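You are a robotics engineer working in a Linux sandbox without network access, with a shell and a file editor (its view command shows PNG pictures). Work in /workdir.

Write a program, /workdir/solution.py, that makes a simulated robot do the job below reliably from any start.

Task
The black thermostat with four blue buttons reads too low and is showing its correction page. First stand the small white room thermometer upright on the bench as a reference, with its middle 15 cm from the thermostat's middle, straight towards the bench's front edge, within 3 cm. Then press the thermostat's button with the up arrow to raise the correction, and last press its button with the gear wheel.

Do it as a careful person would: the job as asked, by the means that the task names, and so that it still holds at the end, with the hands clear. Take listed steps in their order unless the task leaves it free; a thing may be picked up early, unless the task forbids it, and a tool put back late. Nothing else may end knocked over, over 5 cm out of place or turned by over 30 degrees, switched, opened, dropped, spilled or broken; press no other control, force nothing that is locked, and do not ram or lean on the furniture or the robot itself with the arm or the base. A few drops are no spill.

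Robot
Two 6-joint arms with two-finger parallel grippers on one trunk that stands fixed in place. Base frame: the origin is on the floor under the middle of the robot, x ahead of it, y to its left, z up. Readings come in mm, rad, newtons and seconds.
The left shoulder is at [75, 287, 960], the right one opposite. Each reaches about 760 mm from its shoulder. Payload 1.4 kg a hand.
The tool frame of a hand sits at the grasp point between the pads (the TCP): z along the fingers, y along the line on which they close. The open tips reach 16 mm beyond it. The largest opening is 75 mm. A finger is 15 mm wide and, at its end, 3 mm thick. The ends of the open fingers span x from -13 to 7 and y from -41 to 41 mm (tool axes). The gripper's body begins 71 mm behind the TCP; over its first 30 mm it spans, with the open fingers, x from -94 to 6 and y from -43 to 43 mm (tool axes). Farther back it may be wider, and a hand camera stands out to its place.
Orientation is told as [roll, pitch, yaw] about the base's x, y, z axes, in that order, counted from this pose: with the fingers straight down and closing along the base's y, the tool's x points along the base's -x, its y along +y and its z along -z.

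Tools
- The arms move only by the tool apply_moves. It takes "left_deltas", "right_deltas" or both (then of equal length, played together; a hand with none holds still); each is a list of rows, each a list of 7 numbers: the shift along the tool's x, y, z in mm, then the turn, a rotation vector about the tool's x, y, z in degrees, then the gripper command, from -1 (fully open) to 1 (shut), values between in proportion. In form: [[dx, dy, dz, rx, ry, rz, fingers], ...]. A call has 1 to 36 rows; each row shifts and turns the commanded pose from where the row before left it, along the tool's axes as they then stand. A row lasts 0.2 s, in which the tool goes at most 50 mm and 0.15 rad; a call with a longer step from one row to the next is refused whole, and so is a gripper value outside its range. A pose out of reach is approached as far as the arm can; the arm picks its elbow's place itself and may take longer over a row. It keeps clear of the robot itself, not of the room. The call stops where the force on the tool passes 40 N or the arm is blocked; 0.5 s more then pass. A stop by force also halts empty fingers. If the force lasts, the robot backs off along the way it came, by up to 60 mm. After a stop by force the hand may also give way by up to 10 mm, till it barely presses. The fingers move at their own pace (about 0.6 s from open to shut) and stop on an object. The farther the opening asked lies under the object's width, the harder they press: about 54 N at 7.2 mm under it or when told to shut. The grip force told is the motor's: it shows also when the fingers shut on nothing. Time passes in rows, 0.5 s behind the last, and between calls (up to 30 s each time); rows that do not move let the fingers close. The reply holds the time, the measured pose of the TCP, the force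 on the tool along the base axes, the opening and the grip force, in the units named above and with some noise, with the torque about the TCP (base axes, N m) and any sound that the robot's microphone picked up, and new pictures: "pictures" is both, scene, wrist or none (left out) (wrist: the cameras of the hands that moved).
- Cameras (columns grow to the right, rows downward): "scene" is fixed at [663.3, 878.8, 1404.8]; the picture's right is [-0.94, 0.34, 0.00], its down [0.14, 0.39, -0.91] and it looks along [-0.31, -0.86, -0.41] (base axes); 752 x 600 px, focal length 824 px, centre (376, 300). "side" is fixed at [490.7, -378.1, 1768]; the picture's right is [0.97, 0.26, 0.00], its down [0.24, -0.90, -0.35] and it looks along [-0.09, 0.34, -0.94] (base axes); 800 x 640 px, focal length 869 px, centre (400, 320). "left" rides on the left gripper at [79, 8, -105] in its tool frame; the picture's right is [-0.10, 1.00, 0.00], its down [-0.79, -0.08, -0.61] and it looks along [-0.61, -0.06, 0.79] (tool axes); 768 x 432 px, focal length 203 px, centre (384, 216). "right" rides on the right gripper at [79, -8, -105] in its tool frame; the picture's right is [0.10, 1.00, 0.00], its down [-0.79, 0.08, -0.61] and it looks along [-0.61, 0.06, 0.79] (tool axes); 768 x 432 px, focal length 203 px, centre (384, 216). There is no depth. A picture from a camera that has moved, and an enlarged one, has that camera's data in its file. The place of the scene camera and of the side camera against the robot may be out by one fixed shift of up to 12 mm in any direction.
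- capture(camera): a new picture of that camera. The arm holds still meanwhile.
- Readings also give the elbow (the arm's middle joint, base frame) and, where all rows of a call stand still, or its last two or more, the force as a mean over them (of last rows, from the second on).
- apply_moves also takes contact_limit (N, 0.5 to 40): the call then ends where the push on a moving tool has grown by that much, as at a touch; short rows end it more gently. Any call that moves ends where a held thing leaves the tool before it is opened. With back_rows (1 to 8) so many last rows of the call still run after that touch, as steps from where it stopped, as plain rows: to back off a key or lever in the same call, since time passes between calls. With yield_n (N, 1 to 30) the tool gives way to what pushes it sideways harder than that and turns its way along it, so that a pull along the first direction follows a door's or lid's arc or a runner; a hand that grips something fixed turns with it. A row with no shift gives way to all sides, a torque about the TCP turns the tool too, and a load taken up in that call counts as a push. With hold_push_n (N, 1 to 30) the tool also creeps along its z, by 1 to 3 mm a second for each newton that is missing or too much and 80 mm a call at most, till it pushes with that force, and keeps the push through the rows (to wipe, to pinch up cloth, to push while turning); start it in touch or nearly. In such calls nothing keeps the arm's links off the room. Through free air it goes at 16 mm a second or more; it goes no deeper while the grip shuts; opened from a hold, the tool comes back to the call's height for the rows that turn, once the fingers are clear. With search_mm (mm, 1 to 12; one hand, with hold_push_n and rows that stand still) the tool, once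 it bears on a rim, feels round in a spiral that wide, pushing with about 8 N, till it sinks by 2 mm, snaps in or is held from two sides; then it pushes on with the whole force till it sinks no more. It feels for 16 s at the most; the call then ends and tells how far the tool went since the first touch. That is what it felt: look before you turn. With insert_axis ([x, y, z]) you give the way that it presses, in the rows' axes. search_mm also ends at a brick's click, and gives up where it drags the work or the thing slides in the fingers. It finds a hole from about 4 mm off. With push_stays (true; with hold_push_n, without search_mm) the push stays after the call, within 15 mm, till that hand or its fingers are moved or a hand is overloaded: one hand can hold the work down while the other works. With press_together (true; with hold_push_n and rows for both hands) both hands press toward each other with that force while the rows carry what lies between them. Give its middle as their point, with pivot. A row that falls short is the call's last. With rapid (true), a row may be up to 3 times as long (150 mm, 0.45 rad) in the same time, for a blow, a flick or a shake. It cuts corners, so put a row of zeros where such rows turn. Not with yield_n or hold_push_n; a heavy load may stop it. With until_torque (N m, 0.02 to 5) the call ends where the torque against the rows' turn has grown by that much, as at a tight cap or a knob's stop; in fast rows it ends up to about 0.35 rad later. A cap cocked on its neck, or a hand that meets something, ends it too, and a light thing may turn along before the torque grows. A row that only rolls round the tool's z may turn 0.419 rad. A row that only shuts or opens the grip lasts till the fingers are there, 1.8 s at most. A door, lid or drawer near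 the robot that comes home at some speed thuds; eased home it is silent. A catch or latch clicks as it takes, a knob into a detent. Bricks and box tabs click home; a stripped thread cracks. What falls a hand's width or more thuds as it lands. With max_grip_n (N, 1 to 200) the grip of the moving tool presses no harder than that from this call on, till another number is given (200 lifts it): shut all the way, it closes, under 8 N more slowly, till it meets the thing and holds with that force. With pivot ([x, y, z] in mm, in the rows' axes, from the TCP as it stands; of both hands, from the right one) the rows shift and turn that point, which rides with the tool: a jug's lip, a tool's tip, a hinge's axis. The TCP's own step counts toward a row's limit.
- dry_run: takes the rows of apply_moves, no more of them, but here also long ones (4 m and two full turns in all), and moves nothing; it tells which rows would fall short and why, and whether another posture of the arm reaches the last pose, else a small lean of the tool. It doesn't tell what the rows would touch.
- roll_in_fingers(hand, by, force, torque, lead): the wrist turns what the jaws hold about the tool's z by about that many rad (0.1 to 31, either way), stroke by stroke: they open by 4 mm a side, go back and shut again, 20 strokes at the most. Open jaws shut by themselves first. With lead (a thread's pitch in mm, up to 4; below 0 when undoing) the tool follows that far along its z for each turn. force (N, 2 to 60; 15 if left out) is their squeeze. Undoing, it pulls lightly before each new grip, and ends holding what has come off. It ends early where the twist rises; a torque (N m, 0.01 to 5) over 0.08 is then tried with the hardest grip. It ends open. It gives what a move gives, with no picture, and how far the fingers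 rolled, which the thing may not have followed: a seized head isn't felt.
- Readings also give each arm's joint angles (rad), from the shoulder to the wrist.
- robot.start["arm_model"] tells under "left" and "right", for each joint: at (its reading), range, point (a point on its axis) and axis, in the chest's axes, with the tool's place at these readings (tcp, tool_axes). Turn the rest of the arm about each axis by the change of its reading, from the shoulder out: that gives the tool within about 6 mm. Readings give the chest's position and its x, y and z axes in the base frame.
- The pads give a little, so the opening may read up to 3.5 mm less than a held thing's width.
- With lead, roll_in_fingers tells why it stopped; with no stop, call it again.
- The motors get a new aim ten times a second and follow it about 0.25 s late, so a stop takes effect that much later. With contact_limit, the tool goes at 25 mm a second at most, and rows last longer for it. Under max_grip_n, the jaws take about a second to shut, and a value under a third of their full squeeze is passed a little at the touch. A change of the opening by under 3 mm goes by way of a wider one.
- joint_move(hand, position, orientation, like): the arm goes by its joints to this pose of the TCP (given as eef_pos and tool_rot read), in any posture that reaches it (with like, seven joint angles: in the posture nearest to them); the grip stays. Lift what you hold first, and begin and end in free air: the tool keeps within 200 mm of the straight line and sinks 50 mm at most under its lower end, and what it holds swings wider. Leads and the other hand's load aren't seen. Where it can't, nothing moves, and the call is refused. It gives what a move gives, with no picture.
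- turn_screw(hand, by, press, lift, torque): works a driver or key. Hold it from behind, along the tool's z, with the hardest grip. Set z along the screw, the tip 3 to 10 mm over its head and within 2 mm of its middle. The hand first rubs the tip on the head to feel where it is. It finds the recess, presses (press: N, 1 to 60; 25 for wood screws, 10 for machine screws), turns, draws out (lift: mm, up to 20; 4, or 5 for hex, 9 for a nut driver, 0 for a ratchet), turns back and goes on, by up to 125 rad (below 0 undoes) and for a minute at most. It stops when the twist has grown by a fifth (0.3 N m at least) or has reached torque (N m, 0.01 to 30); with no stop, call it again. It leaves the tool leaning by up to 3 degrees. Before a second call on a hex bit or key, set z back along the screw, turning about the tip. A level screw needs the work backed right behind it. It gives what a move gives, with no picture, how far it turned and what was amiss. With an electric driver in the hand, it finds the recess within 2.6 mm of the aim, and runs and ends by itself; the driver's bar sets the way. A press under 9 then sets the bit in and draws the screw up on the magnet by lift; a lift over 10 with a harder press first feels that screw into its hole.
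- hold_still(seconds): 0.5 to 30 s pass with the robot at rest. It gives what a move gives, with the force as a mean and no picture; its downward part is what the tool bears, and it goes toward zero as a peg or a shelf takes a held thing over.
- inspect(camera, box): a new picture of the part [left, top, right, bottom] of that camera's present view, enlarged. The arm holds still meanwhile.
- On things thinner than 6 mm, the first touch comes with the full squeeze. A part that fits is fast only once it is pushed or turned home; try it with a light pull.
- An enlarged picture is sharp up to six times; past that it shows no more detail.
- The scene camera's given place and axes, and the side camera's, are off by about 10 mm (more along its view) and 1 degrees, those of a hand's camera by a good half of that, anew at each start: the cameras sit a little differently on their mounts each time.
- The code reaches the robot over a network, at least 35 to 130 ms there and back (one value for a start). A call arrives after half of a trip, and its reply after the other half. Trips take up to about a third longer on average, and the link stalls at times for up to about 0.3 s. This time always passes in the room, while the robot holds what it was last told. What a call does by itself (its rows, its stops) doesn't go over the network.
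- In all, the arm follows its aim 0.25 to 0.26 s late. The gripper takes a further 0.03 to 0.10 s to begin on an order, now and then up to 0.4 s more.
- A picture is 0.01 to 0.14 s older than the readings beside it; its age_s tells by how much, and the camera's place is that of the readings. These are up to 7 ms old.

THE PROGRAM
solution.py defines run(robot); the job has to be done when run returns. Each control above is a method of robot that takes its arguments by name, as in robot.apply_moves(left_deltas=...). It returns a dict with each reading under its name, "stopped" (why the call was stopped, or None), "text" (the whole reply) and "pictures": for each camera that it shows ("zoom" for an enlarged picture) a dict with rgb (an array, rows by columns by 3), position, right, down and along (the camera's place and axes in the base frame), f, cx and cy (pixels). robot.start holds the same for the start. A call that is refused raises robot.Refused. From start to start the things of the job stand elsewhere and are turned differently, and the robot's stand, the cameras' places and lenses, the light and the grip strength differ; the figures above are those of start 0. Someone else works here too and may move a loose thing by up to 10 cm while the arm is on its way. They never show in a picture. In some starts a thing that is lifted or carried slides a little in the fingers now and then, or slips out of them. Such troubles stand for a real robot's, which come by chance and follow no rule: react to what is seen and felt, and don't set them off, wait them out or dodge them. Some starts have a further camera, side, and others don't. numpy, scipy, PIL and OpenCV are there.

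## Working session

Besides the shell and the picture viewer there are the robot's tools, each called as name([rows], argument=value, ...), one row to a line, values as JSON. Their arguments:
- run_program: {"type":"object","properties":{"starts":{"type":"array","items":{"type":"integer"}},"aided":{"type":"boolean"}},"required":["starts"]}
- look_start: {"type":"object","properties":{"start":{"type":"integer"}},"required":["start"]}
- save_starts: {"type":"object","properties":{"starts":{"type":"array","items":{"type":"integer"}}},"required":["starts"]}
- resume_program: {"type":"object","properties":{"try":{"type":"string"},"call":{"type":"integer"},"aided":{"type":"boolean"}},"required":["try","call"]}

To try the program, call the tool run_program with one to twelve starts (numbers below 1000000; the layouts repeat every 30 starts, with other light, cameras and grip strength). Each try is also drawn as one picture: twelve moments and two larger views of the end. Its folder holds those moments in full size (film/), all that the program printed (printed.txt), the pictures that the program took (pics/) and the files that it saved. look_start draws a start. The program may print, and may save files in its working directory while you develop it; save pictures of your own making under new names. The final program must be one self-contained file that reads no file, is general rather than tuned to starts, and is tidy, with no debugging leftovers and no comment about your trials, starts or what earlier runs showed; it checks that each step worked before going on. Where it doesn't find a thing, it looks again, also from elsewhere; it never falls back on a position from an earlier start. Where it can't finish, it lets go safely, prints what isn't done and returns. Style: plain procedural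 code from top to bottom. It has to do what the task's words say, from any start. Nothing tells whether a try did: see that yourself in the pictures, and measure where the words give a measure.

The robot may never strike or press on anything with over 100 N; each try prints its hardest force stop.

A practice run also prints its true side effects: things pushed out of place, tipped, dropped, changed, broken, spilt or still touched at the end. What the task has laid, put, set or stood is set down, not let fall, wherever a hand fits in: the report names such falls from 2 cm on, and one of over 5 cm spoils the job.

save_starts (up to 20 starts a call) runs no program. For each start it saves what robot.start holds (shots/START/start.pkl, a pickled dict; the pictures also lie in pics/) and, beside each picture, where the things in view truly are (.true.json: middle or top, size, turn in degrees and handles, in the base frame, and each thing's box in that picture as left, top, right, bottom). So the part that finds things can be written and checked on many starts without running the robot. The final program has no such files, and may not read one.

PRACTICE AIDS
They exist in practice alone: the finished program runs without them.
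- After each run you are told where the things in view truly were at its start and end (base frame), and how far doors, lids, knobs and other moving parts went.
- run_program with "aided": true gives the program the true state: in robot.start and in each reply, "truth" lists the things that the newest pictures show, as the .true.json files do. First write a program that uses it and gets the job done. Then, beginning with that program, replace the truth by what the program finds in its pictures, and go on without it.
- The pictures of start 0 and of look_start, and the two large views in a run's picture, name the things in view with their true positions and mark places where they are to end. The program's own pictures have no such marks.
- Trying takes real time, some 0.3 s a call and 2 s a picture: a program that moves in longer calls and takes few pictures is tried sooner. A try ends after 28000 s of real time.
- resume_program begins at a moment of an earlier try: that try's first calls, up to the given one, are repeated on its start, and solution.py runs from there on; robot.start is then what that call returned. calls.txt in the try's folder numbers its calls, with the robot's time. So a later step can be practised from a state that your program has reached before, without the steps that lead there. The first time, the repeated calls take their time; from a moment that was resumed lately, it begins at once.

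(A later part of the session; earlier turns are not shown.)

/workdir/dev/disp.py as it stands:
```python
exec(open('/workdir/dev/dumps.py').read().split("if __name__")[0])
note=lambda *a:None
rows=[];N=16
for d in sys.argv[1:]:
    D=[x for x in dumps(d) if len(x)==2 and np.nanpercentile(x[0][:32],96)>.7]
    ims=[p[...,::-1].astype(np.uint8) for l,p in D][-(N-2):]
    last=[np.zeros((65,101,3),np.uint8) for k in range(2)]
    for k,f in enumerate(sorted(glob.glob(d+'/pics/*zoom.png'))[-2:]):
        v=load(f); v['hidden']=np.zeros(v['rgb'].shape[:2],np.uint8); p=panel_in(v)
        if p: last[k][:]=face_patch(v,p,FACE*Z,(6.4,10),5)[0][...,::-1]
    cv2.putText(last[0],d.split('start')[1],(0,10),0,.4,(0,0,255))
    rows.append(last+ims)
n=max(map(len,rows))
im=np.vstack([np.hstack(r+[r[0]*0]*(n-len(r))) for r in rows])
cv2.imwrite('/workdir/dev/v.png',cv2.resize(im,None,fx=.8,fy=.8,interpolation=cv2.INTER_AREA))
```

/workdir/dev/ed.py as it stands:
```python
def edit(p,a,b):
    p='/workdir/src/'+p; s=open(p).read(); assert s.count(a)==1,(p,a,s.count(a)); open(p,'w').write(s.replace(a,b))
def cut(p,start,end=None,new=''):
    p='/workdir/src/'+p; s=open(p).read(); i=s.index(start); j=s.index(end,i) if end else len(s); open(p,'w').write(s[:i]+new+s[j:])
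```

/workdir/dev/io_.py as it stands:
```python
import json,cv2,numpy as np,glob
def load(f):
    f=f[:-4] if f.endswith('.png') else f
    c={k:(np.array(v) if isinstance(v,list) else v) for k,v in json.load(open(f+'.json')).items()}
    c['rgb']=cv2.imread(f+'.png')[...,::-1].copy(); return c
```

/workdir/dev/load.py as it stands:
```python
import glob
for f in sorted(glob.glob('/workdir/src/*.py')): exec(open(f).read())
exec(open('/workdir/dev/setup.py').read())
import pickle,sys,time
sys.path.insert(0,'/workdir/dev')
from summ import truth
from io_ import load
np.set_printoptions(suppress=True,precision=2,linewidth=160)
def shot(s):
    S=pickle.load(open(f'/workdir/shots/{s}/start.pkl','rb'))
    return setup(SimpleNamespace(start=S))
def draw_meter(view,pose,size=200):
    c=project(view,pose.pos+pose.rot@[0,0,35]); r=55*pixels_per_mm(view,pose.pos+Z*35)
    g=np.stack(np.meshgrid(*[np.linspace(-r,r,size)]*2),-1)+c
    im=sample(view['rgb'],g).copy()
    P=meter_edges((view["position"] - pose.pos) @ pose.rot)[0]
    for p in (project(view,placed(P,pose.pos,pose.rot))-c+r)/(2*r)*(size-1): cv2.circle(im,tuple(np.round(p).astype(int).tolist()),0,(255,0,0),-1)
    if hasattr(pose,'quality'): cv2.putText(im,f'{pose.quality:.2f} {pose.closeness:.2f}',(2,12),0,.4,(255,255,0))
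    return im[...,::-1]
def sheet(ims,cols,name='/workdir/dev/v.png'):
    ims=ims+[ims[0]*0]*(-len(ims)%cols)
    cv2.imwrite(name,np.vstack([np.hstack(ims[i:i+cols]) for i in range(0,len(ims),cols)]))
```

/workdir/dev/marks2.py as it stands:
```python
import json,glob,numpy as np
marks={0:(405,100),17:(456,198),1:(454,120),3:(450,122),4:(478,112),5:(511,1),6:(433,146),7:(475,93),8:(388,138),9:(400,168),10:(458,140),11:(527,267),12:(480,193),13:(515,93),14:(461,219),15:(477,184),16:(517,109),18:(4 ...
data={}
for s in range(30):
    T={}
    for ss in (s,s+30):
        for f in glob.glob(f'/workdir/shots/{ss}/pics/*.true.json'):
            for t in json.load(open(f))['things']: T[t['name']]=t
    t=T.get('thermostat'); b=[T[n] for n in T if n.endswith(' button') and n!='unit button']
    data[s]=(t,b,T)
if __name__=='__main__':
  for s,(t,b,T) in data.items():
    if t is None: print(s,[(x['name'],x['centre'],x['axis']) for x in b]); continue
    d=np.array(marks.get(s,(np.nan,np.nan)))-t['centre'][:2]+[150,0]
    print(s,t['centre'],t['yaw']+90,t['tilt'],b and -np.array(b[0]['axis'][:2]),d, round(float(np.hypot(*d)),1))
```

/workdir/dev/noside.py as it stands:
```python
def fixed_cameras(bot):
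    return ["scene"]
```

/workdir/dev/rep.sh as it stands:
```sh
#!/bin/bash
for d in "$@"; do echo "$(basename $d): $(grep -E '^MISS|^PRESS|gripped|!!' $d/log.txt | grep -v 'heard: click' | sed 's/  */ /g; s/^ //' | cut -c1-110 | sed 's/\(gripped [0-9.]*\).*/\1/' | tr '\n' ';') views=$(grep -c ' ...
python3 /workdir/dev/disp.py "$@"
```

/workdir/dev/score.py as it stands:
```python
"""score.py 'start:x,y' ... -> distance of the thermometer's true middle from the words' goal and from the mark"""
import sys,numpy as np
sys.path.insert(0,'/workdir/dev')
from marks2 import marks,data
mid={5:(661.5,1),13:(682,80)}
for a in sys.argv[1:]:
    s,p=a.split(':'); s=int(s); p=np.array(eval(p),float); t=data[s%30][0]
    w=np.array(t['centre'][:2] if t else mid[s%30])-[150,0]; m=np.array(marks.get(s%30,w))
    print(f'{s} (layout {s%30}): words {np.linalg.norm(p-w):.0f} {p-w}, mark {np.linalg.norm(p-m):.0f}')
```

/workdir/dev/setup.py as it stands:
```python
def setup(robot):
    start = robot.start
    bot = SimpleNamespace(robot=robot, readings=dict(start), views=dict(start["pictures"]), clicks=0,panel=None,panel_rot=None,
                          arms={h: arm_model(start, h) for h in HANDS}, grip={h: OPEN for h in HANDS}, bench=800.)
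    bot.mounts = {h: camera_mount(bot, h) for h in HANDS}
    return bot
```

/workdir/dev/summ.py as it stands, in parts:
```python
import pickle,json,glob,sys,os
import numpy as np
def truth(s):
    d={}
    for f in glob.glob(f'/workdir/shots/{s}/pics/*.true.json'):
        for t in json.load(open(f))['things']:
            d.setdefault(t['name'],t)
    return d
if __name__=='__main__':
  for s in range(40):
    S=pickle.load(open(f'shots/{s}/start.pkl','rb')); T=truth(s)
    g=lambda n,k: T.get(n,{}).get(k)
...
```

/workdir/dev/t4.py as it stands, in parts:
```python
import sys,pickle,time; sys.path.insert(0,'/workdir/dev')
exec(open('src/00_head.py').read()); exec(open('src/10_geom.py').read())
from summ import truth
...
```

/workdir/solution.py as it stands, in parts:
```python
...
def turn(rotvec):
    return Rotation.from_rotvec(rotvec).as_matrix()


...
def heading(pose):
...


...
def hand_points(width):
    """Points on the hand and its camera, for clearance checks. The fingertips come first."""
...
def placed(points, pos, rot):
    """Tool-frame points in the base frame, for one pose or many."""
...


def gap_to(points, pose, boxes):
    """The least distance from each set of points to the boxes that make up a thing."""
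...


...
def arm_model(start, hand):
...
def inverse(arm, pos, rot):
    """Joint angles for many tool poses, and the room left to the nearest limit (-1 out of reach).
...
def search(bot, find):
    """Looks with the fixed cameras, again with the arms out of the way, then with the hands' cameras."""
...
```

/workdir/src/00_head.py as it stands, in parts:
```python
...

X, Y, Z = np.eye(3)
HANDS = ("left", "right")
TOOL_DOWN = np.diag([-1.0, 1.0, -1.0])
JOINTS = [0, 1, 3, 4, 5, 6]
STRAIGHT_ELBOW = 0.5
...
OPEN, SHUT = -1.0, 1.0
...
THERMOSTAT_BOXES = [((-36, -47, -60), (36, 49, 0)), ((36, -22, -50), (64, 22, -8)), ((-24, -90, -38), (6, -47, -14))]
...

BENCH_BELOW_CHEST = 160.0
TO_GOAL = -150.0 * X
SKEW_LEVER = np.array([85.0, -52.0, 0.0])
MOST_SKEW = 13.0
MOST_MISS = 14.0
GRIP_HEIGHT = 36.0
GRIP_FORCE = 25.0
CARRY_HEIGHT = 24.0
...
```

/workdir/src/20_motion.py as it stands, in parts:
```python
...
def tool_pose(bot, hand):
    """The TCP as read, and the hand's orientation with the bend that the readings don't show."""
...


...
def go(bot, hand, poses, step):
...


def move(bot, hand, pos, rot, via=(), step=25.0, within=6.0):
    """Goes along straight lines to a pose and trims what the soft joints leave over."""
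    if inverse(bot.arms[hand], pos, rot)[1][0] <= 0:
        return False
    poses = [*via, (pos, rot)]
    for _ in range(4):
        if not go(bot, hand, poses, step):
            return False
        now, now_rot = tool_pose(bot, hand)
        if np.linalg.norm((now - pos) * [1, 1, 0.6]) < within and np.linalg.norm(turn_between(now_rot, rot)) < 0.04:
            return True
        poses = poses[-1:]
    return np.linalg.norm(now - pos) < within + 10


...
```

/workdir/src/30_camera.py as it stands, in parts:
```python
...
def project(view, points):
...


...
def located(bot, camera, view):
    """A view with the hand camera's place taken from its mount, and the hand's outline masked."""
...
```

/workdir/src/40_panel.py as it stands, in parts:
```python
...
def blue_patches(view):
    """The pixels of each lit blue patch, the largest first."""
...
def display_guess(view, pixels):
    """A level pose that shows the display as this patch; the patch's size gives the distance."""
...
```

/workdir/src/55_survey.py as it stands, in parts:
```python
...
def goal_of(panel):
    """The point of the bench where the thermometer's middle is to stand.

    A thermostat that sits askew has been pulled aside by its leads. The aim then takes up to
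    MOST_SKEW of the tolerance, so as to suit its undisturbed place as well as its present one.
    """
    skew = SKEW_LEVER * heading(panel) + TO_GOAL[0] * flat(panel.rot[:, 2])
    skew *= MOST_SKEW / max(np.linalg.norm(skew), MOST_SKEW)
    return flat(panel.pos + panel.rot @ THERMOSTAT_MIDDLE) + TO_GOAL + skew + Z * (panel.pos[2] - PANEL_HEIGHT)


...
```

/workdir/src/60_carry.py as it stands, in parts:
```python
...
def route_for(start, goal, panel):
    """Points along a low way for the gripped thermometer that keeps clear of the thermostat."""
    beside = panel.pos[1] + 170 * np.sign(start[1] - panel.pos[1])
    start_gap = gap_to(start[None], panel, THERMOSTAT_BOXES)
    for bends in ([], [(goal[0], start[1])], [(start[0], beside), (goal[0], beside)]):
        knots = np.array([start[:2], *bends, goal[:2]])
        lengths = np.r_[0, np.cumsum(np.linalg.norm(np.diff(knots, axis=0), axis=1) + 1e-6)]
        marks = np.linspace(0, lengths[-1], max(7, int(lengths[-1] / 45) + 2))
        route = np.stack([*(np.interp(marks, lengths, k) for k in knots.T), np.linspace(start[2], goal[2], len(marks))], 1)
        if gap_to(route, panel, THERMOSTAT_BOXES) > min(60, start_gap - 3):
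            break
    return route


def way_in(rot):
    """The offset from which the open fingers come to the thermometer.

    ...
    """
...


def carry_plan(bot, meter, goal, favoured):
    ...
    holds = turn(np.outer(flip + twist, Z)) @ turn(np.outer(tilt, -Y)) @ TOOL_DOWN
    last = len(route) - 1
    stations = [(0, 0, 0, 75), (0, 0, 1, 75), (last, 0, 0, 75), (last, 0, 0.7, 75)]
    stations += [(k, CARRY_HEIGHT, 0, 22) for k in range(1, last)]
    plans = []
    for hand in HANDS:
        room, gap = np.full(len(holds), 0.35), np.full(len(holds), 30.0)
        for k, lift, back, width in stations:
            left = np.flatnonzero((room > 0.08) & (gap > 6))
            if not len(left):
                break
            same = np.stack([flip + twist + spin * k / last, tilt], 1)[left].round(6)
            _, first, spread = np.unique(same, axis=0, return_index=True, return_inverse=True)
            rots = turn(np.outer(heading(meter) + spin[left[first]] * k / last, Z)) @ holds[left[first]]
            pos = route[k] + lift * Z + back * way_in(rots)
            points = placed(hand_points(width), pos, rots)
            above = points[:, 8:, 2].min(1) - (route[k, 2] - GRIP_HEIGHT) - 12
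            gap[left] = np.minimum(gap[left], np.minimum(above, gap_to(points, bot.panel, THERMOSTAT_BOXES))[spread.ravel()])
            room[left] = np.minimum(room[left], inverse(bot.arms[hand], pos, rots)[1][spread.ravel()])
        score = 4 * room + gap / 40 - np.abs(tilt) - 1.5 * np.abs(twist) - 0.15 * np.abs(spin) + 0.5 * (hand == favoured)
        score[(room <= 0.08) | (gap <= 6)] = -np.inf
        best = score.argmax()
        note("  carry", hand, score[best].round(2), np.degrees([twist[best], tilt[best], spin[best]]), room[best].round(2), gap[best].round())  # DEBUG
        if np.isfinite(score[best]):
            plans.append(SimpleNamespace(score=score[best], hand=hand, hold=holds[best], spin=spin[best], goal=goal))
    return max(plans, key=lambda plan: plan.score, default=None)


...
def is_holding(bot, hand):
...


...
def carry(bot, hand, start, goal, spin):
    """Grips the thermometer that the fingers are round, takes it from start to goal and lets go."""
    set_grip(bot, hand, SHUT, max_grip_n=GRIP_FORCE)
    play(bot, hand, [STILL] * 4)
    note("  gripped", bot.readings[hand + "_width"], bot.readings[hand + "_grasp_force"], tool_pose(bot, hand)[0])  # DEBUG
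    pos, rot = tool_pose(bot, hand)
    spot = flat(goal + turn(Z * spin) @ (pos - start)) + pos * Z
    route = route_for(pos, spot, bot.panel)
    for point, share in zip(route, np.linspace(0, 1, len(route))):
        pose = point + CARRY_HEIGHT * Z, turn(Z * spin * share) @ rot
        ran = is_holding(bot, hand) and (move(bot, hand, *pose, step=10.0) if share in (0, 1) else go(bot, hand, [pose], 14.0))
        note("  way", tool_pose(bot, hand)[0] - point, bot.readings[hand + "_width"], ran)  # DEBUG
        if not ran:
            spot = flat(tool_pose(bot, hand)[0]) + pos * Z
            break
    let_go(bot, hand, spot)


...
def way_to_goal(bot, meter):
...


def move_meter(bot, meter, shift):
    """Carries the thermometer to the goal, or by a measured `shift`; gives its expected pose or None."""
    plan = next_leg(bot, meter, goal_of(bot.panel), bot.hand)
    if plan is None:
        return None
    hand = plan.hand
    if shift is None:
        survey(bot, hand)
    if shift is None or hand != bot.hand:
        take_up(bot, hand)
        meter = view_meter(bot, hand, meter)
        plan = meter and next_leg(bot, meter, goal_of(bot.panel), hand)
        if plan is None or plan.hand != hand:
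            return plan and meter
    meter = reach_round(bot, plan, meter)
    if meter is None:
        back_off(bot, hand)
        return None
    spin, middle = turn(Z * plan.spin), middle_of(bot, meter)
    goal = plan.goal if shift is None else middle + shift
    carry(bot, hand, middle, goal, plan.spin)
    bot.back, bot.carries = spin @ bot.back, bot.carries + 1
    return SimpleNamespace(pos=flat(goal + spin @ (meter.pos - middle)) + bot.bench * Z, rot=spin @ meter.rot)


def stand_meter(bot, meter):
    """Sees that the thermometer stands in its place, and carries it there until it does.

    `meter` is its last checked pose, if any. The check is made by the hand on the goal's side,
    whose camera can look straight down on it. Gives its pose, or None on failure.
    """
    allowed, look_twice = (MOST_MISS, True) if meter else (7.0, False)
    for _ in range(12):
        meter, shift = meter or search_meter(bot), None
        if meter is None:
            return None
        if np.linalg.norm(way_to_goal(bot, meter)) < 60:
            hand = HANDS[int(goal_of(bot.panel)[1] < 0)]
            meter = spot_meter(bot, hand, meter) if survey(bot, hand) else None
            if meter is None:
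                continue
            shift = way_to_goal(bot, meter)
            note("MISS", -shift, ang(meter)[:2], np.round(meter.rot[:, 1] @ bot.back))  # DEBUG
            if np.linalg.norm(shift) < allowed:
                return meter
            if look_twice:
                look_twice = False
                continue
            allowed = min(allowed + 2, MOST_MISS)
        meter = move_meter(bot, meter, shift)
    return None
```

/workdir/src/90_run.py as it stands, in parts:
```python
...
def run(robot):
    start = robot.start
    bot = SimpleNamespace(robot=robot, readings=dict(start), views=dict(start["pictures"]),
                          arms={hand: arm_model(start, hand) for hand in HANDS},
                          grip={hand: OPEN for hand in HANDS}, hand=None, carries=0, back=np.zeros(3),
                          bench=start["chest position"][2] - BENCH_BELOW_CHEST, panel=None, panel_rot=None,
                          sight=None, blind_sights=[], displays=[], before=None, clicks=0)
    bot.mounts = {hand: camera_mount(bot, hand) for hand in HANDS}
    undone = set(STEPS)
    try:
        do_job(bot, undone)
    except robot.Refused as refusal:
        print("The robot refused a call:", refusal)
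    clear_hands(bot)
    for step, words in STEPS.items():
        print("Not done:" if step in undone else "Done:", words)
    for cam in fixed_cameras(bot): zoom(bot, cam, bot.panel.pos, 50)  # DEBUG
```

View /workdir/dev/v.png

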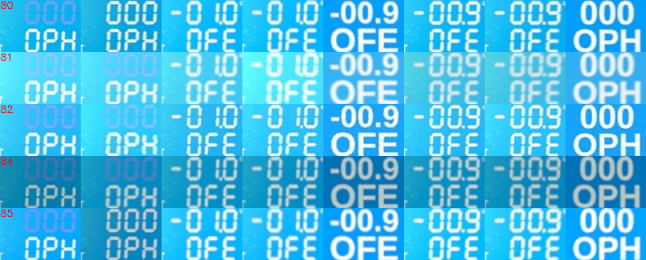

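```bash
cd /workdir; python3 - <<'E'
exec(open('dev/load.py').read())
import json
out=[]
for s in range(40):
    try: bot=shot(s)
    except Exception as e: continue
    T=truth(s) if callable(truth) else None
    row=[s]
    for cam in ('scene','side'):
        if cam not in bot.views: row.append('none'); continue
        v=located(bot,cam,bot.views[cam])
        G=[display_guess(v,p).pos for p in blue_patches(v)]
        G=[g for g in G if 400<g[0]<800 and -100<g[1]<400 and 700<g[2]<1000]
        row.append((cam,len(G), project(v,G[0]).round().tolist() if G else None))
    print(row)
E
```

```text
[0, ('scene', 1, [216.0, 465.0]), ('side', 1, [564.0, 245.0])]
[1, ('scene', 1, [174.0, 519.0]), ('side', 1, [570.0, 533.0])]
[2, ('scene', 0, None), ('side', 0, None)]
[3, ('scene', 1, [651.0, 392.0]), ('side', 1, [553.0, 284.0])]
[4, ('scene', 1, [168.0, 523.0]), ('side', 1, [585.0, 298.0])]
[5, ('scene', 1, [634.0, 393.0]), ('side', 1, [532.0, 281.0])]
[6, ('scene', 1, [248.0, 539.0]), ('side', 1, [482.0, 265.0])]
[7, ('scene', 1, [621.0, 433.0]), ('side', 1, [505.0, 300.0])]
[8, ('scene', 1, [460.0, 335.0]), ('side', 0, None)]
[9, ('scene', 1, [141.0, 449.0]), ('side', 1, [158.0, 249.0])]
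[10, ('scene', 1, [111.0, 481.0]), ('side', 1, [195.0, 237.0])]
[11, ('scene', 1, [517.0, 358.0]), ('side', 1, [215.0, 218.0])]
[12, ('scene', 1, [624.0, 414.0]), ('side', 1, [566.0, 277.0])]
[13, ('scene', 2, [730.0, 326.0]), ('side', 0, None)]
[14, ('scene', 1, [609.0, 430.0]), ('side', 1, [445.0, 236.0])]
[15, ('scene', 1, [276.0, 540.0]), ('side', 1, [351.0, 518.0])]
[16, ('scene', 1, [216.0, 368.0]), ('side', 1, [570.0, 294.0])]
[17, ('scene', 0, None), ('side', 1, [582.0, 243.0])]
[18, ('scene', 1, [660.0, 401.0]), ('side', 1, [496.0, 509.0])]
[19, ('scene', 1, [216.0, 526.0]), ('side', 1, [232.0, 478.0])]
[20, ('scene', 1, [218.0, 441.0]), ('side', 0, None)]
[21, ('scene', 1, [614.0, 453.0]), ('side', 1, [327.0, 225.0])]
[22, ('scene', 1, [250.0, 537.0]), ('side', 0, None)]
[23, ('scene', 1, [638.0, 381.0]), ('side', 1, [354.0, 187.0])]
[24, ('scene', 1, [624.0, 461.0]), ('side', 1, [483.0, 493.0])]
[25, ('scene', 1, [201.0, 521.0]), ('side', 1, [560.0, 333.0])]
[26, ('scene', 1, [205.0, 481.0]), ('side', 1, [464.0, 222.0])]
[27, ('scene', 1, [597.0, 433.0]), ('side', 1, [280.0, 499.0])]
[28, ('scene', 1, [214.0, 517.0]), ('side', 1, [208.0, 205.0])]
[29, ('scene', 1, [570.0, 367.0]), ('side', 1, [548.0, 304.0])]
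[30, ('scene', 1, [608.0, 357.0]), ('side', 1, [417.0, 234.0])]
[31, ('scene', 1, [649.0, 426.0]), ('side', 1, [575.0, 386.0])]
[32, ('scene', 1, [556.0, 382.0]), ('side', 1, [594.0, 365.0])]
[33, ('scene', 1, [639.0, 406.0]), ('side', 1, [271.0, 245.0])]
[34, ('scene', 1, [673.0, 411.0]), ('side', 0, None)]
[35, ('scene', 0, None), ('side', 1, [252.0, 309.0])]
[36, ('scene', 1, [110.0, 518.0]), ('side', 0, None)]
[37, ('scene', 1, [558.0, 354.0]), ('side', 1, [520.0, 250.0])]
[38, ('scene', 1, [550.0, 371.0]), ('side', 1, [220.0, 256.0])]
[39, ('scene', 1, [111.0, 464.0]), ('side', 1, [193.0, 258.0])]
```

```bash
cd /workdir; python3 - <<'E'
import sys; sys.path.insert(0,'dev')
from ed import *
edit('60_carry.py','''    goal = plan.goal if shift is None else middle + shift
''','''    goal = plan.goal if shift is None or np.linalg.norm(shift) > NEAR_GOAL else middle + shift
''')
edit('60_carry.py','''way_to_goal(bot, meter)) < 60:''','''way_to_goal(bot, meter)) < NEAR_GOAL:''')
edit('00_head.py','MOST_MISS = 14.0\n','MOST_MISS = 14.0\nNEAR_GOAL = 60.0\n')
edit('55_survey.py','''    A thermostat that sits askew has been pulled aside by its leads. The aim then takes up to
    MOST_SKEW of the tolerance, so as to suit its undisturbed place as well as its present one.
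''','''    If the thermostat sits askew or tilted, the aim uses up to MOST_SKEW of the tolerance to
    suit the place where it would sit square as well as its present one.
''')
E
bash dev/build.sh dev/noside.py
```

```text
(no output)
```

run_program(starts=[2,17,35,13])

```text
start 2: the program ran to its end; ended at 157 s after 145 calls; force stops 0; side effects: none; picture: runs/049_start2/film.png
truly, at the start (base frame, mm): room thermometer middle [421.0, -37.0, 829.0], turned -54.0 degrees; work bench top [750.0, 100.0, 800.0], turned -90.0 degrees; unit button middle [416.0, -40.0, 858.0], slid to -0.0 (shut 0.0, open 2.0); thermostat middle [594.0, 99.0, 828.0], turned -90.0 degrees; heater lock ring middle [588.0, 47.0, 832.0], turned to 0.0 degrees (shut 0.0, open 360.0); heater plug middle [588.0, 36.0, 832.0], turned 94.0 degrees; heater lead middle [519.0, -59.0, 818.0]; sensor housing middle [636.0, 100.0, 829.0], slid to 0.0 (shut 0.0, open 0.0); sensor cap middle [649.0, 100.0, 829.0], turned -90.0 degrees
truly, at the end (base frame, mm): room thermometer middle [451.0, 105.0, 829.0], turned -54.0 degrees; work bench top [750.0, 100.0, 800.0], turned -90.0 degrees; up arrow button middle [603.0, 123.0, 855.0], slid to -0.0 (shut 0.0, open 1.0); settings button middle [603.0, 72.0, 855.0], slid to -0.0 (shut 0.0, open 1.0); unit button middle [446.0, 102.0, 858.0], slid to -0.0 (shut 0.0, open 2.0)
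truly, parts that move: unit button slides from 0 (shut) to 2 (open) mm: -0 at the start, -0 to -0 on the way, -0 at the end; heater lock ring turns from 0 (shut) to 360 (open) degrees: 0 at the start, 0 to 0 on the way, 0 at the end; sensor housing slides from 0 (shut) to 0 (open) mm: 0 at the start, 0 to 0 on the way, 0 at the end; up arrow button slides from 0 (shut) to 1 (open) mm: -0 at the start, -0 to -0 on the way, -0 at the end; settings button slides from 0 (shut) to 1 (open) mm: -0 at the start, -0 to -0 on the way, -0 at the end; down arrow button slides from 0 (shut) to 1 (open) mm: -0 at the start, -0 to -0 on the way, -0 at the end; power button slides from 0 (shut) to 1 (open) mm: -0 at the start, -0 to -0 on the way, -0 at the end; output socket slides from 0 (shut) to 0 (open) mm: -0 at the start, -0 to -0 on the way, 0 at the end
Done: standing the thermometer 15 cm before the thermostat
Done: pressing the up button
Done: pressing the gear button

start 17: the program ran to its end; ended at 148 s after 146 calls; force stops 0; side effects: none; picture: runs/049_start17/film.png
truly, at the start (base frame, mm): room thermometer middle [529.0, 58.0, 829.0], turned 155.0 degrees; work bench top [700.0, 150.0, 800.0], turned -90.0 degrees; up arrow button middle [639.0, 205.0, 857.0], slid to -0.0 (shut 0.0, open 1.0); settings button middle [634.0, 154.0, 856.0], slid to -0.0 (shut 0.0, open 1.0); fan plug middle [616.0, -136.0, 807.0], turned 11.0 degrees; fan lock ring middle [615.0, -125.0, 808.0], turned to 360.0 degrees (shut 0.0, open 360.0); pencil middle [680.0, -462.0, 804.0], turned -4.0 degrees; fan lead middle [732.0, -332.0, 802.0]; unit button middle [532.0, 63.0, 858.0], slid to -0.0 (shut 0.0, open 2.0); down arrow button middle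 [624.0, 207.0, 858.0], slid to -0.0 (shut 0.0, open 1.0); power button middle [619.0, 155.0, 857.0], slid to -0.0 (shut 0.0, open 1.0); heater lead middle [622.0, 234.0, 806.0]; thermostat middle [627.0, 182.0, 830.0], turned -95.0 degrees; heater lock ring middle [616.0, 131.0, 834.0], turned to 0.0 degrees (shut 0.0, open 360.0); heater plug middle [615.0, 120.0, 834.0], turned 148.0 degrees; notebook middle [700.0, -590.0, 806.0], turned -84.0 degrees
truly, at the end (base frame, mm): room thermometer middle [467.0, 187.0, 829.0], turned 155.0 degrees; work bench top [700.0, 150.0, 800.0], turned -90.0 degrees; up arrow button middle [640.0, 205.0, 857.0], slid to -0.0 (shut 0.0, open 1.0); settings button middle [634.0, 154.0, 856.0], slid to -0.0 (shut 0.0, open 1.0); unit button middle [470.0, 192.0, 858.0], slid to -0.0 (shut 0.0, open 2.0); pencil middle [680.0, -462.0, 804.0], turned -4.0 degrees; down arrow button middle [624.0, 206.0, 858.0], slid to -0.0 (shut 0.0, open 1.0)
truly, parts that move: up arrow button slides from 0 (shut) to 1 (open) mm: -0 at the start, -0 to -0 on the way, -0 at the end; settings button slides from 0 (shut) to 1 (open) mm: -0 at the start, -0 to -0 on the way, -0 at the end; fan lock ring turns from 0 (shut) to 360 (open) degrees: 360 at the start, 360 to 360 on the way, 360 at the end; unit button slides from 0 (shut) to 2 (open) mm: -0 at the start, -0 to -0 on the way, -0 at the end; down arrow button slides from 0 (shut) to 1 (open) mm: -0 at the start, -0 to -0 on the way, -0 at the end; power button slides from 0 (shut) to 1 (open) mm: -0 at the start, -0 to -0 on the way, -0 at the end; heater lock ring turns from 0 (shut) to 360 (open) degrees: 0 at the start, 0 to 0 on the way, 0 at the end; sensor housing slides from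 0 (shut) to 0 (open) mm: 0 at the start, 0 to 0 on the way, 0 at the end
Done: standing the thermometer 15 cm before the thermostat
Done: pressing the up button
Done: pressing the gear button

start 35: the program ran to its end; ended at 201 s after 161 calls; force stops 0; side effects: none; picture: runs/049_start35/film.png
truly, at the start (base frame, mm): room thermometer middle [567.0, -221.0, 829.0], turned -41.0 degrees; work bench top [750.0, 100.0, 800.0], turned -90.0 degrees; unit button middle [563.0, -225.0, 858.0], slid to -0.0 (shut 0.0, open 2.0)
truly, at the end (base frame, mm): room thermometer middle [515.0, 8.0, 829.0], turned -2.0 degrees; work bench top [750.0, 100.0, 800.0], turned -90.0 degrees; up arrow button middle [669.0, 26.0, 855.0], slid to -0.0 (shut 0.0, open 1.0); settings button middle [669.0, -26.0, 855.0], slid to -0.0 (shut 0.0, open 1.0)
truly, parts that move: unit button slides from 0 (shut) to 2 (open) mm: -0 at the start, -0 to -0 on the way, -0 at the end; up arrow button slides from 0 (shut) to 1 (open) mm: -0 at the start, -0 to 0.2 on the way, -0 at the end; settings button slides from 0 (shut) to 1 (open) mm: -0 at the start, -0 to -0 on the way, -0 at the end; down arrow button slides from 0 (shut) to 1 (open) mm: -0 at the start, -0 to -0 on the way, -0 at the end; power button slides from 0 (shut) to 1 (open) mm: -0 at the start, -0 to -0 on the way, -0 at the end; heater lock ring turns from 0 (shut) to 360 (open) degrees: 0 at the start, 0 to 0 on the way, 0 at the end; fan lock ring turns from 0 (shut) to 360 (open) degrees: 360 at the start, 360 to 360 on the way, 360 at the end; sensor housing slides from 0 (shut) to 0 (open) mm: 0 at the start, 0 to 0 on the way, 0 at the end
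Done: standing the thermometer 15 cm before the thermostat
Done: pressing the up button
Done: pressing the gear button

start 13: the program ran to its end; ended at 170 s after 152 calls; force stops 0; side effects: none; picture: runs/049_start13/film.png
truly, at the start (base frame, mm): room thermometer middle [540.0, -119.0, 829.0], turned -50.0 degrees; work bench top [750.0, 50.0, 800.0], turned -90.0 degrees; up arrow button middle [694.0, 103.0, 857.0], slid to -0.0 (shut 0.0, open 1.0); settings button middle [689.0, 52.0, 856.0], slid to -0.0 (shut 0.0, open 1.0); unit button middle [535.0, -123.0, 858.0], slid to -0.0 (shut 0.0, open 2.0); power button middle [675.0, 53.0, 857.0], slid to -0.0 (shut 0.0, open 1.0); down arrow button middle [679.0, 105.0, 858.0], slid to -0.0 (shut 0.0, open 1.0)
truly, at the end (base frame, mm): room thermometer middle [529.0, 89.0, 829.0], turned 53.0 degrees; work bench top [750.0, 50.0, 800.0], turned -90.0 degrees; up arrow button middle [694.0, 103.0, 857.0], slid to -0.0 (shut 0.0, open 1.0); settings button middle [689.0, 52.0, 856.0], slid to -0.0 (shut 0.0, open 1.0)
truly, parts that move: up arrow button slides from 0 (shut) to 1 (open) mm: -0 at the start, -0 to -0 on the way, -0 at the end; settings button slides from 0 (shut) to 1 (open) mm: -0 at the start, -0 to -0 on the way, -0 at the end; unit button slides from 0 (shut) to 2 (open) mm: -0 at the start, -0 to -0 on the way, -0 at the end; power button slides from 0 (shut) to 1 (open) mm: -0 at the start, -0 to -0 on the way, -0 at the end; down arrow button slides from 0 (shut) to 1 (open) mm: -0 at the start, -0 to -0 on the way, -0 at the end; heater lock ring turns from 0 (shut) to 360 (open) degrees: 0 at the start, 0 to 0 on the way, 0 at the end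; sensor housing slides from 0 (shut) to 0 (open) mm: 0 at the start, 0 to 0 on the way, 0 at the end; fan lock ring turns from 0 (shut) to 360 (open) degrees: 360 at the start, 360 to 360 on the way, 360 at the end
Done: standing the thermometer 15 cm before the thermostat
Done: pressing the up button
Done: pressing the gear button
```

```bash
cd /workdir; bash dev/rep.sh runs/049_*; python3 dev/score.py 2:451,105 17:467,187 5:515,8 13:529,89; for d in runs/049_*; do echo $d; grep -E '^PANEL' $d/log.txt | cut -c1-60; done
```

```text
049_start13: gripped 21.6;MISS [ 6.46 1.57 -0. ] [0. 0.] 1.0;PRESS up 1 True;MISS [ 6.52 1.89 -0. ] [0. 0.] 1.0;PRESS gear 1 True;MISS [ 6.45 1.72 -0. ] [0. 0.] 1.0; views=5 off=23 seen=1.0
049_start17: gripped 21.6;MISS [ 3.07 0.42 -0. ] [0. 0.] 1.0;PRESS up 2 True;MISS [ 3.08 0.67 -0. ] [0. 0.] 1.0;PRESS gear 1 True;MISS [-0.32 1.63 0. ] [0. 0.] 1.0; views=5 off=28 seen=1.0
049_start2: gripped 21.6;MISS [ 2.59 2.65 -0. ] [0. 0.] -1.0;PRESS up 1 True;MISS [ 2.77 1.96 -0. ] [0. 0.] -1.0;PRESS gear 1 True;MISS [ 2.08 2.39 -0. ] [0. 0.] -1.0; views=5 off=22 seen=1.0
049_start35: gripped 21.5;MISS [ 1.77 5.58 -0. ] [0. 0.] 1.0;PRESS up 1 True;MISS [ 1.82 5.58 -0. ] [0. 0.] 1.0;PRESS gear 1 True;MISS [ 1.79 5.63 -0. ] [0. 0.] 1.0; views=5 off=30 seen=0.72
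2 (layout 2): words 9 [7. 6.], mark 9
17 (layout 17): words 11 [-10.   5.], mark 16
5 (layout 5): words 8 [3.5 7. ], mark 8
13 (layout 13): words 9 [-3.  9.], mark 15
runs/049_start13
PANEL scene [704.73  77.29 856.8 ] [ 1.38  1.4  -6.18] goal 
PANEL scene [704.74  77.32 856.8 ] [ 1.38  1.39 -6.17] goal 
PANEL right [680.81  85.76 869.07] [ 1.38  1.39 -6.17] goal 
PANEL scene [704.68  74.5  869.07] [ 1.38  1.41 -6.18] goal 
PANEL left [682.97  69.11 863.88] [ 1.38  1.41 -6.18] goal [
PANEL left [688.6   85.47 873.62] [ 1.38  1.41 -6.18] goal [
PANEL scene [704.65  73.46 873.62] [ 1.37  1.48 -6.13] goal 
PANEL left [682.13  69.32 865.15] [ 1.37  1.48 -6.13] goal [
PANEL left [681.83  77.79 869.82] [ 1.37  1.48 -6.13] goal [
PANEL scene [704.74  74.25 869.82] [ 1.42  1.4  -6.16] goal 
PANEL left [683.44  68.44 865.42] [ 1.42  1.4  -6.16] goal [
runs/049_start17
PANEL scene [632.71 189.57 857.  ] [ 0.62  2.37 -5.33] goal 
PANEL scene [632.7 189.6 857. ] [ 0.6   2.36 -5.37] goal [47
PANEL left [632.7  177.32 857.69] [ 0.6   2.36 -5.37] goal [
PANEL scene [632.57 189.71 857.69] [ 0.59  2.37 -5.39] goal 
PANEL left [632.4  177.56 857.69] [ 0.59  2.37 -5.39] goal [
PANEL left [630.99 183.56 860.88] [ 0.59  2.37 -5.39] goal [
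PANEL scene [631.85 189.98 860.88] [ 0.59  2.34 -5.54] goal 
PANEL left [632.66 176.76 858.17] [ 0.59  2.34 -5.54] goal [
PANEL left [630.07 175.38 861.1 ] [ 0.59  2.34 -5.54] goal [
PANEL scene [632.3  190.08 861.1 ] [ 0.62  2.34 -5.41] goal 
PANEL left [630.61 173.08 859.03] [ 0.62  2.34 -5.41] goal [
runs/049_start2
PANEL scene [594.61 115.66 856.9 ] [ 0.97 -1.02 -0.14] goal 
PANEL scene [594.61 115.62 856.9 ] [ 0.98 -1.02 -0.13] goal 
PANEL left [599.73  95.14 860.  ] [ 0.98 -1.02 -0.13] goal [
PANEL scene [594.5  114.92 860.  ] [ 0.98 -1.01 -0.13] goal 
PANEL left [599.74  95.12 860.69] [ 0.98 -1.01 -0.13] goal [
PANEL left [598.67 103.38 856.83] [ 0.98 -1.01 -0.13] goal [
PANEL scene [595.1  115.26 856.83] [ 0.95 -0.97 -0.52] goal 
PANEL left [600.12  95.17 860.58] [ 0.95 -0.97 -0.52] goal [
PANEL left [596.71  95.12 858.25] [ 0.95 -0.97 -0.52] goal [
PANEL scene [595.49 115.05 858.25] [ 0.95 -1.02 -0.38] goal 
PANEL left [600.23  94.72 860.93] [ 0.95 -1.02 -0.38] goal [
runs/049_start35
PANEL scene [638.32 -26.36 857.  ] [-0.72  0.11  1.09] goal 
PANEL scene [638.32 -26.35 857.  ] [-0.73  0.12  1.09] goal 
PANEL right [666.33   7.95 856.41] [-0.73  0.12  1.09] goal 
PANEL scene [638.32 -26.1  856.41] [-0.72  0.14  1.09] goal 
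PANEL left [666.88   6.08 851.03] [-0.72  0.14  1.09] goal [
PANEL left [672.68   6.   847.33] [-0.72  0.14  1.09] goal [
PANEL scene [638.2  -22.55 847.33] [-0.72  0.16  1.1 ] goal 
PANEL left [667.36   6.45 850.85] [-0.72  0.16  1.1 ] goal [
PANEL left [674.23   3.12 847.36] [-0.72  0.16  1.1 ] goal [
PANEL scene [638.2  -22.5  847.36] [-0.73  0.14  1.09] goal 
PANEL left [667.29   6.27 851.86] [-0.73  0.14  1.09] goal [
```

View /workdir/dev/v.png

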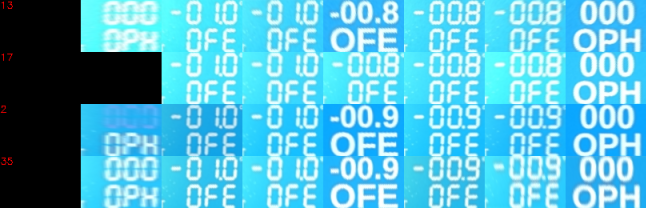

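```bash
cd /workdir; python3 - <<'E'
import glob,re,numpy as np
n=0
for d in sorted(glob.glob('runs/0[34]*')):
    try: L=open(d+'/log.txt').read()
    except: continue
    g=re.search(r'gripped [\d.]+ [\d.]+ \[(.*?)\]',L)
    if not g: continue
    n+=1
    G=np.array(g.group(1).split(),float)
    M=[np.array(m[1].split(),float) for m in re.findall(r'meter ([\d.]+)(?: [\d.]+)? \[(.*?)\]',L[:g.start()]) if float(m[0])>0.85]
    w=[float(x) for x in re.findall(r'way \[.*?\] ([\d.]+)',L)]
    if M and (np.linalg.norm((M[0]-G)[:2])>35 or (w and np.ptp(w)>0.6)): print(d, (M[0]-G)[:2].round(), np.ptp(w).round(1))
print(n)
E
cat > dev/final.sh <<'E'
#!/bin/bash
cd /workdir; python3 - <<'P'
import glob,re,ast
parts=[]
for f in sorted(glob.glob('src/*.py')):
    t=''.join(l for l in open(f) if '# DEBUG' not in l).strip('\n')
    if t: parts.append(t)
s='\n\n\n'.join(parts)+'\n'
ast.parse(s); open('solution.py','w').write(s)
print(len(s.splitlines()),'lines')
for i,l in enumerate(s.splitlines(),1):
    if len(l)>120: print('long',i,len(l),l.strip()[:60])
T=ast.parse(s)
names=[n.id for n in ast.walk(T) if isinstance(n,ast.Name) and isinstance(n.ctx,ast.Load)]
for n in T.body:
    ds=[n.name] if isinstance(n,ast.FunctionDef) else [x.id for t in getattr(n,'targets',[]) for x in ast.walk(t) if isinstance(x,ast.Name)]
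    if isinstance(n,(ast.Import,ast.ImportFrom)): ds=[a.asname or a.name for a in n.names]
    for d in ds:
        if d not in names: print('unused',d)
for f in ast.walk(T):
    if isinstance(f,ast.FunctionDef):
        st={n.id for n in ast.walk(f) if isinstance(n,ast.Name) and isinstance(n.ctx,ast.Store)}|{a.arg for a in f.args.args}
        ld={n.id for n in ast.walk(f) if isinstance(n,ast.Name) and isinstance(n.ctx,ast.Load)}
        if st-ld-{'_'}: print('unused local',f.name,st-ld)
P
E
bash dev/final.sh
```

```text
runs/044_start11 [-557.   15.] 0.0
runs/044_start17 [-534.  -59.] 0.0
runs/044_start26 [-544.  -42.] 0.0
runs/044_start29 [-547.  158.] 0.0
runs/044_start9 [-528.    2.] 0.0
runs/046_start60 [32.  1.] 0.7
runs/046_start66 [-15. -16.] 0.7
runs/048_start80 [  6. -20.] 2.0
runs/048_start82 [-3.  9.] 53.5
runs/048_start85 [-14.  -5.] 53.1
runs/049_start2 [-4. 53.] 0.0
runs/049_start35 [-18. -46.] 0.0
34
1415 lines
long 975 123 route = np.stack([*(np.interp(marks, lengths, k) for k in kn
long 1013 125 gap[left] = np.minimum(gap[left], np.minimum(above, gap_to(p
long 1015 121 score = 4 * room + gap / 40 - np.abs(tilt) - 1.5 * np.abs(tw
long 1104 127 ran = is_holding(bot, hand) and (move(bot, hand, *pose, step
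unused run
unused local swing {'now_rot', '_'}
```

```bash
cd /workdir; python3 - <<'E'
import sys; sys.path.insert(0,'dev')
from ed import *
edit('60_carry.py','''        route = np.stack([*(np.interp(marks, lengths, k) for k in knots.T), np.linspace(start[2], goal[2], len(marks))], 1)
''','''        xs, ys = (np.interp(marks, lengths, k) for k in knots.T)
        route = np.stack([xs, ys, np.linspace(start[2], goal[2], len(marks))], 1)
''')
cut('60_carry.py','''            left = np.flatnonzero''','''        score[(room <= 0.08)''','''            viable = np.flatnonzero((room > 0.08) & (gap > 6))
            if not len(viable):
                break
            turns = np.stack([flip + twist + spin * k / last, tilt], 1)[viable].round(6)
            _, first, alike = np.unique(turns, axis=0, return_index=True, return_inverse=True)
            rots = turn(np.outer(heading(meter) + spin[viable[first]] * k / last, Z)) @ holds[viable[first]]
            pos = route[k] + lift * Z + back * way_in(rots)
            points = placed(hand_points(width), pos, rots)
            over_bench = points[:, 8:, 2].min(1) - (route[k, 2] - GRIP_HEIGHT) - 12
            clearance = np.minimum(over_bench, gap_to(points, bot.panel, THERMOSTAT_BOXES))
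            gap[viable] = np.minimum(gap[viable], clearance[alike.ravel()])
            room[viable] = np.minimum(room[viable], inverse(bot.arms[hand], pos, rots)[1][alike.ravel()])
        score = (4 * room + gap / 40 - np.abs(tilt) - 1.5 * np.abs(twist) - 0.15 * np.abs(spin)
                 + 0.5 * (hand == favoured))
''')
edit('60_carry.py','''        ran = is_holding(bot, hand) and (move(bot, hand, *pose, step=10.0) if share in (0, 1) else go(bot, hand, [pose], 14.0))
''','''        ran = is_holding(bot, hand)
        if ran:
            ran = move(bot, hand, *pose, step=10.0) if share in (0, 1) else go(bot, hand, [pose], 14.0)
''')
edit('20_motion.py','''    now, now_rot = tool_pose(bot, hand)
    begin =''','''    now = tool_pose(bot, hand)[0]
    begin =''')
edit('60_carry.py','''    `meter` is its last checked pose, if any. The check is made by the hand on the goal's side,
    whose camera can look straight down on it. Gives its pose, or None on failure.
''','''    `meter` is its last checked pose, if any; it is then moved only if two looks find it out of
    place. The check is made by the hand on the goal's side, whose camera can look straight down
    on it. Gives its pose, or None on failure.
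''')
edit('00_head.py','''X, Y, Z = np.eye(3)
HANDS''','''X, Y, Z = np.eye(3)

# The arms: the joints that move, and how much each gives way under a load.
HANDS''')
edit('00_head.py','''BENCH_BELOW_CHEST = 160.0
''','''# The job. The bench's height is only a first guess; the thermostat's pose then gives it.
BENCH_BELOW_CHEST = 160.0
''')
cut('90_run.py','''    bot = SimpleNamespace(robot''','''    bot.mounts =''','''    bot = SimpleNamespace(
        robot=robot, readings=dict(start), views=dict(start["pictures"]),
        arms={hand: arm_model(start, hand) for hand in HANDS}, grip={hand: OPEN for hand in HANDS},
        hand=None, sight=None, blind_sights=[],
        bench=start["chest position"][2] - BENCH_BELOW_CHEST, panel=None, panel_rot=None,
        back=np.zeros(3), carries=0,
        displays=[], before=None, clicks=0)
''')
E
bash dev/final.sh; grep -n -i -E 'debug|note\(|dump|pickle|open\(|start [0-9]|trial' solution.py; sed -n 1,70p solution.py; tail -58 solution.py; cat dev/zd.py
```

```text
1426 lines
unused run
"""Stands the room thermometer 15 cm before the thermostat, then presses its up and gear buttons.

Both things are found by fitting their outlines to the pictures. The fixed cameras give a rough
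place; every close move is steered by the camera on the hand. Lengths are in mm, angles in rad.
"""
import itertools
import time
from types import SimpleNamespace

import cv2
import numpy as np
from scipy.ndimage import gaussian_filter1d
from scipy.spatial.transform import Rotation

STEPS = {"stand": "standing the thermometer 15 cm before the thermostat",
         "up": "pressing the up button", "gear": "pressing the gear button"}

X, Y, Z = np.eye(3)

# The arms: the joints that move, and how much each gives way under a load.
HANDS = ("left", "right")
TOOL_DOWN = np.diag([-1.0, 1.0, -1.0])
JOINTS = [0, 1, 3, 4, 5, 6]
STRAIGHT_ELBOW = 0.5
MOST_BEND = 0.26
JOINT_GIVE = np.array([1.0, 1.0, 1.0, 4.0, 8.0, 8.0])
SHOULDER_ALONE = np.array([0.0, 1.0, 0.0, 0.0, 0.0, 0.0])
OPEN, SHUT = -1.0, 1.0
STILL = np.zeros(6)

# Fingertips (tool frame): the rounded corner on the camera's side.
TIP = np.array([3.0, 0.0, 15.5])
TIP_INSET = 1.83
TIP_BULGE = 0.4

# Thermostat frame: origin between the buttons' tops, x up the display, y to its left, z up.
FACE = -0.9
PANEL_HEIGHT = 57.0
BUTTONS = {"up": np.array([7.6, 25.75, 0.0]), "down": np.array([-7.6, 25.75, 0.0]),
           "gear": np.array([7.6, -25.75, 0.0]), "power": np.array([-7.6, -25.75, 0.0])}
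THERMOSTAT_MIDDLE = np.array([0.0, 1.0, -28.0])
THERMOSTAT_BOXES = [((-36, -47, -60), (36, 49, 0)), ((36, -22, -50), (64, 22, -8)), ((-24, -90, -38), (6, -47, -14))]

# Thermometer frame: origin on the bench under its key, x along its width, z up.
METER_HALF = np.array([33.0, 11.0])
METER_TOP = 58.0
METER_ROUND = 3.4
KEY_HALF = np.array([9.0, 5.0])
KEY_TOP = 60.4
MIDDLE_BEHIND_KEY = 5.0
METER_BOXES = [((-33, -11, 0), (33, 11, 61)), ((-28, -25, 0), (28, 25, 4))]
CELL = 1.5

# The job. The bench's height is only a first guess; the thermostat's pose then gives it.
BENCH_BELOW_CHEST = 160.0
TO_GOAL = -150.0 * X
SKEW_LEVER = np.array([85.0, -52.0, 0.0])
MOST_SKEW = 13.0
MOST_MISS = 14.0
NEAR_GOAL = 60.0
GRIP_HEIGHT = 36.0
GRIP_FORCE = 25.0
CARRY_HEIGHT = 24.0
HOVER = 6.0
TAP_DEPTH = 36.0
SAFE_HEIGHT = 100.0


# ---------------------------------------------------------------- geometry

    rise(bot, hand, 25)
    return answered


# ---------------------------------------------------------------- the job

def do_job(bot, undone):
    """Does the steps in their order, and strikes each from `undone` once it is seen to have worked.

    The thermometer's place is checked before every press and at the end.
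    """
    if search_panel(bot) is None:
        return
    meter = None
    for _ in range(12):
        carries = bot.carries
        undone.add("stand")
        meter = stand_meter(bot, meter)
        if meter is None:
            return
        undone.remove("stand")
        if not undone:
            return
        if bot.carries > carries and "up" not in undone:
            undone.add("up")
            bot.before = None
        button = "up" if "up" in undone else "gear"
        if press(bot, button, meter):
            undone.remove(button)
            bot.before = None


def clear_hands(bot):
    """Sets down whatever a hand still holds and draws both hands back."""
    for hand in HANDS:
        if is_holding(bot, hand):
            let_go(bot, hand, flat(tool_pose(bot, hand)[0]) + (bot.bench + GRIP_HEIGHT) * Z)
        park(bot, hand)


def run(robot):
    start = robot.start
    bot = SimpleNamespace(
        robot=robot, readings=dict(start), views=dict(start["pictures"]),
        arms={hand: arm_model(start, hand) for hand in HANDS}, grip={hand: OPEN for hand in HANDS},
        hand=None, sight=None, blind_sights=[],
        bench=start["chest position"][2] - BENCH_BELOW_CHEST, panel=None, panel_rot=None,
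        back=np.zeros(3), carries=0,
        displays=[], before=None, clicks=0)
    bot.mounts = {hand: camera_mount(bot, hand) for hand in HANDS}
    undone = set(STEPS)
    try:
        do_job(bot, undone)
    except robot.Refused as refusal:
        print("The robot refused a call:", refusal)
    clear_hands(bot)
    for step, words in STEPS.items():
        print("Not done:" if step in undone else "Done:", words)
exec(open('/workdir/dev/load.py').read())
note=lambda *a:None
ims=[];p=None
for i,f in enumerate(sorted(glob.glob(sys.argv[1]+'/pics/*zoom.png'))[-int(sys.argv[2]):]):
    v=load(f); v['hidden']=np.zeros(v['rgb'].shape[:2],np.uint8); p=panel_in(v,p) or p
    im=face_patch(v,p,FACE*Z,(6.4,10),4)[0][...,::-1].astype(np.uint8).copy() if p else np.zeros((53,81,3),np.uint8)
    cv2.putText(im,str(i),(0,50),0,.35,(0,0,255)); ims.append(cv2.resize(im,(81,52)))
sheet(ims,16)
```

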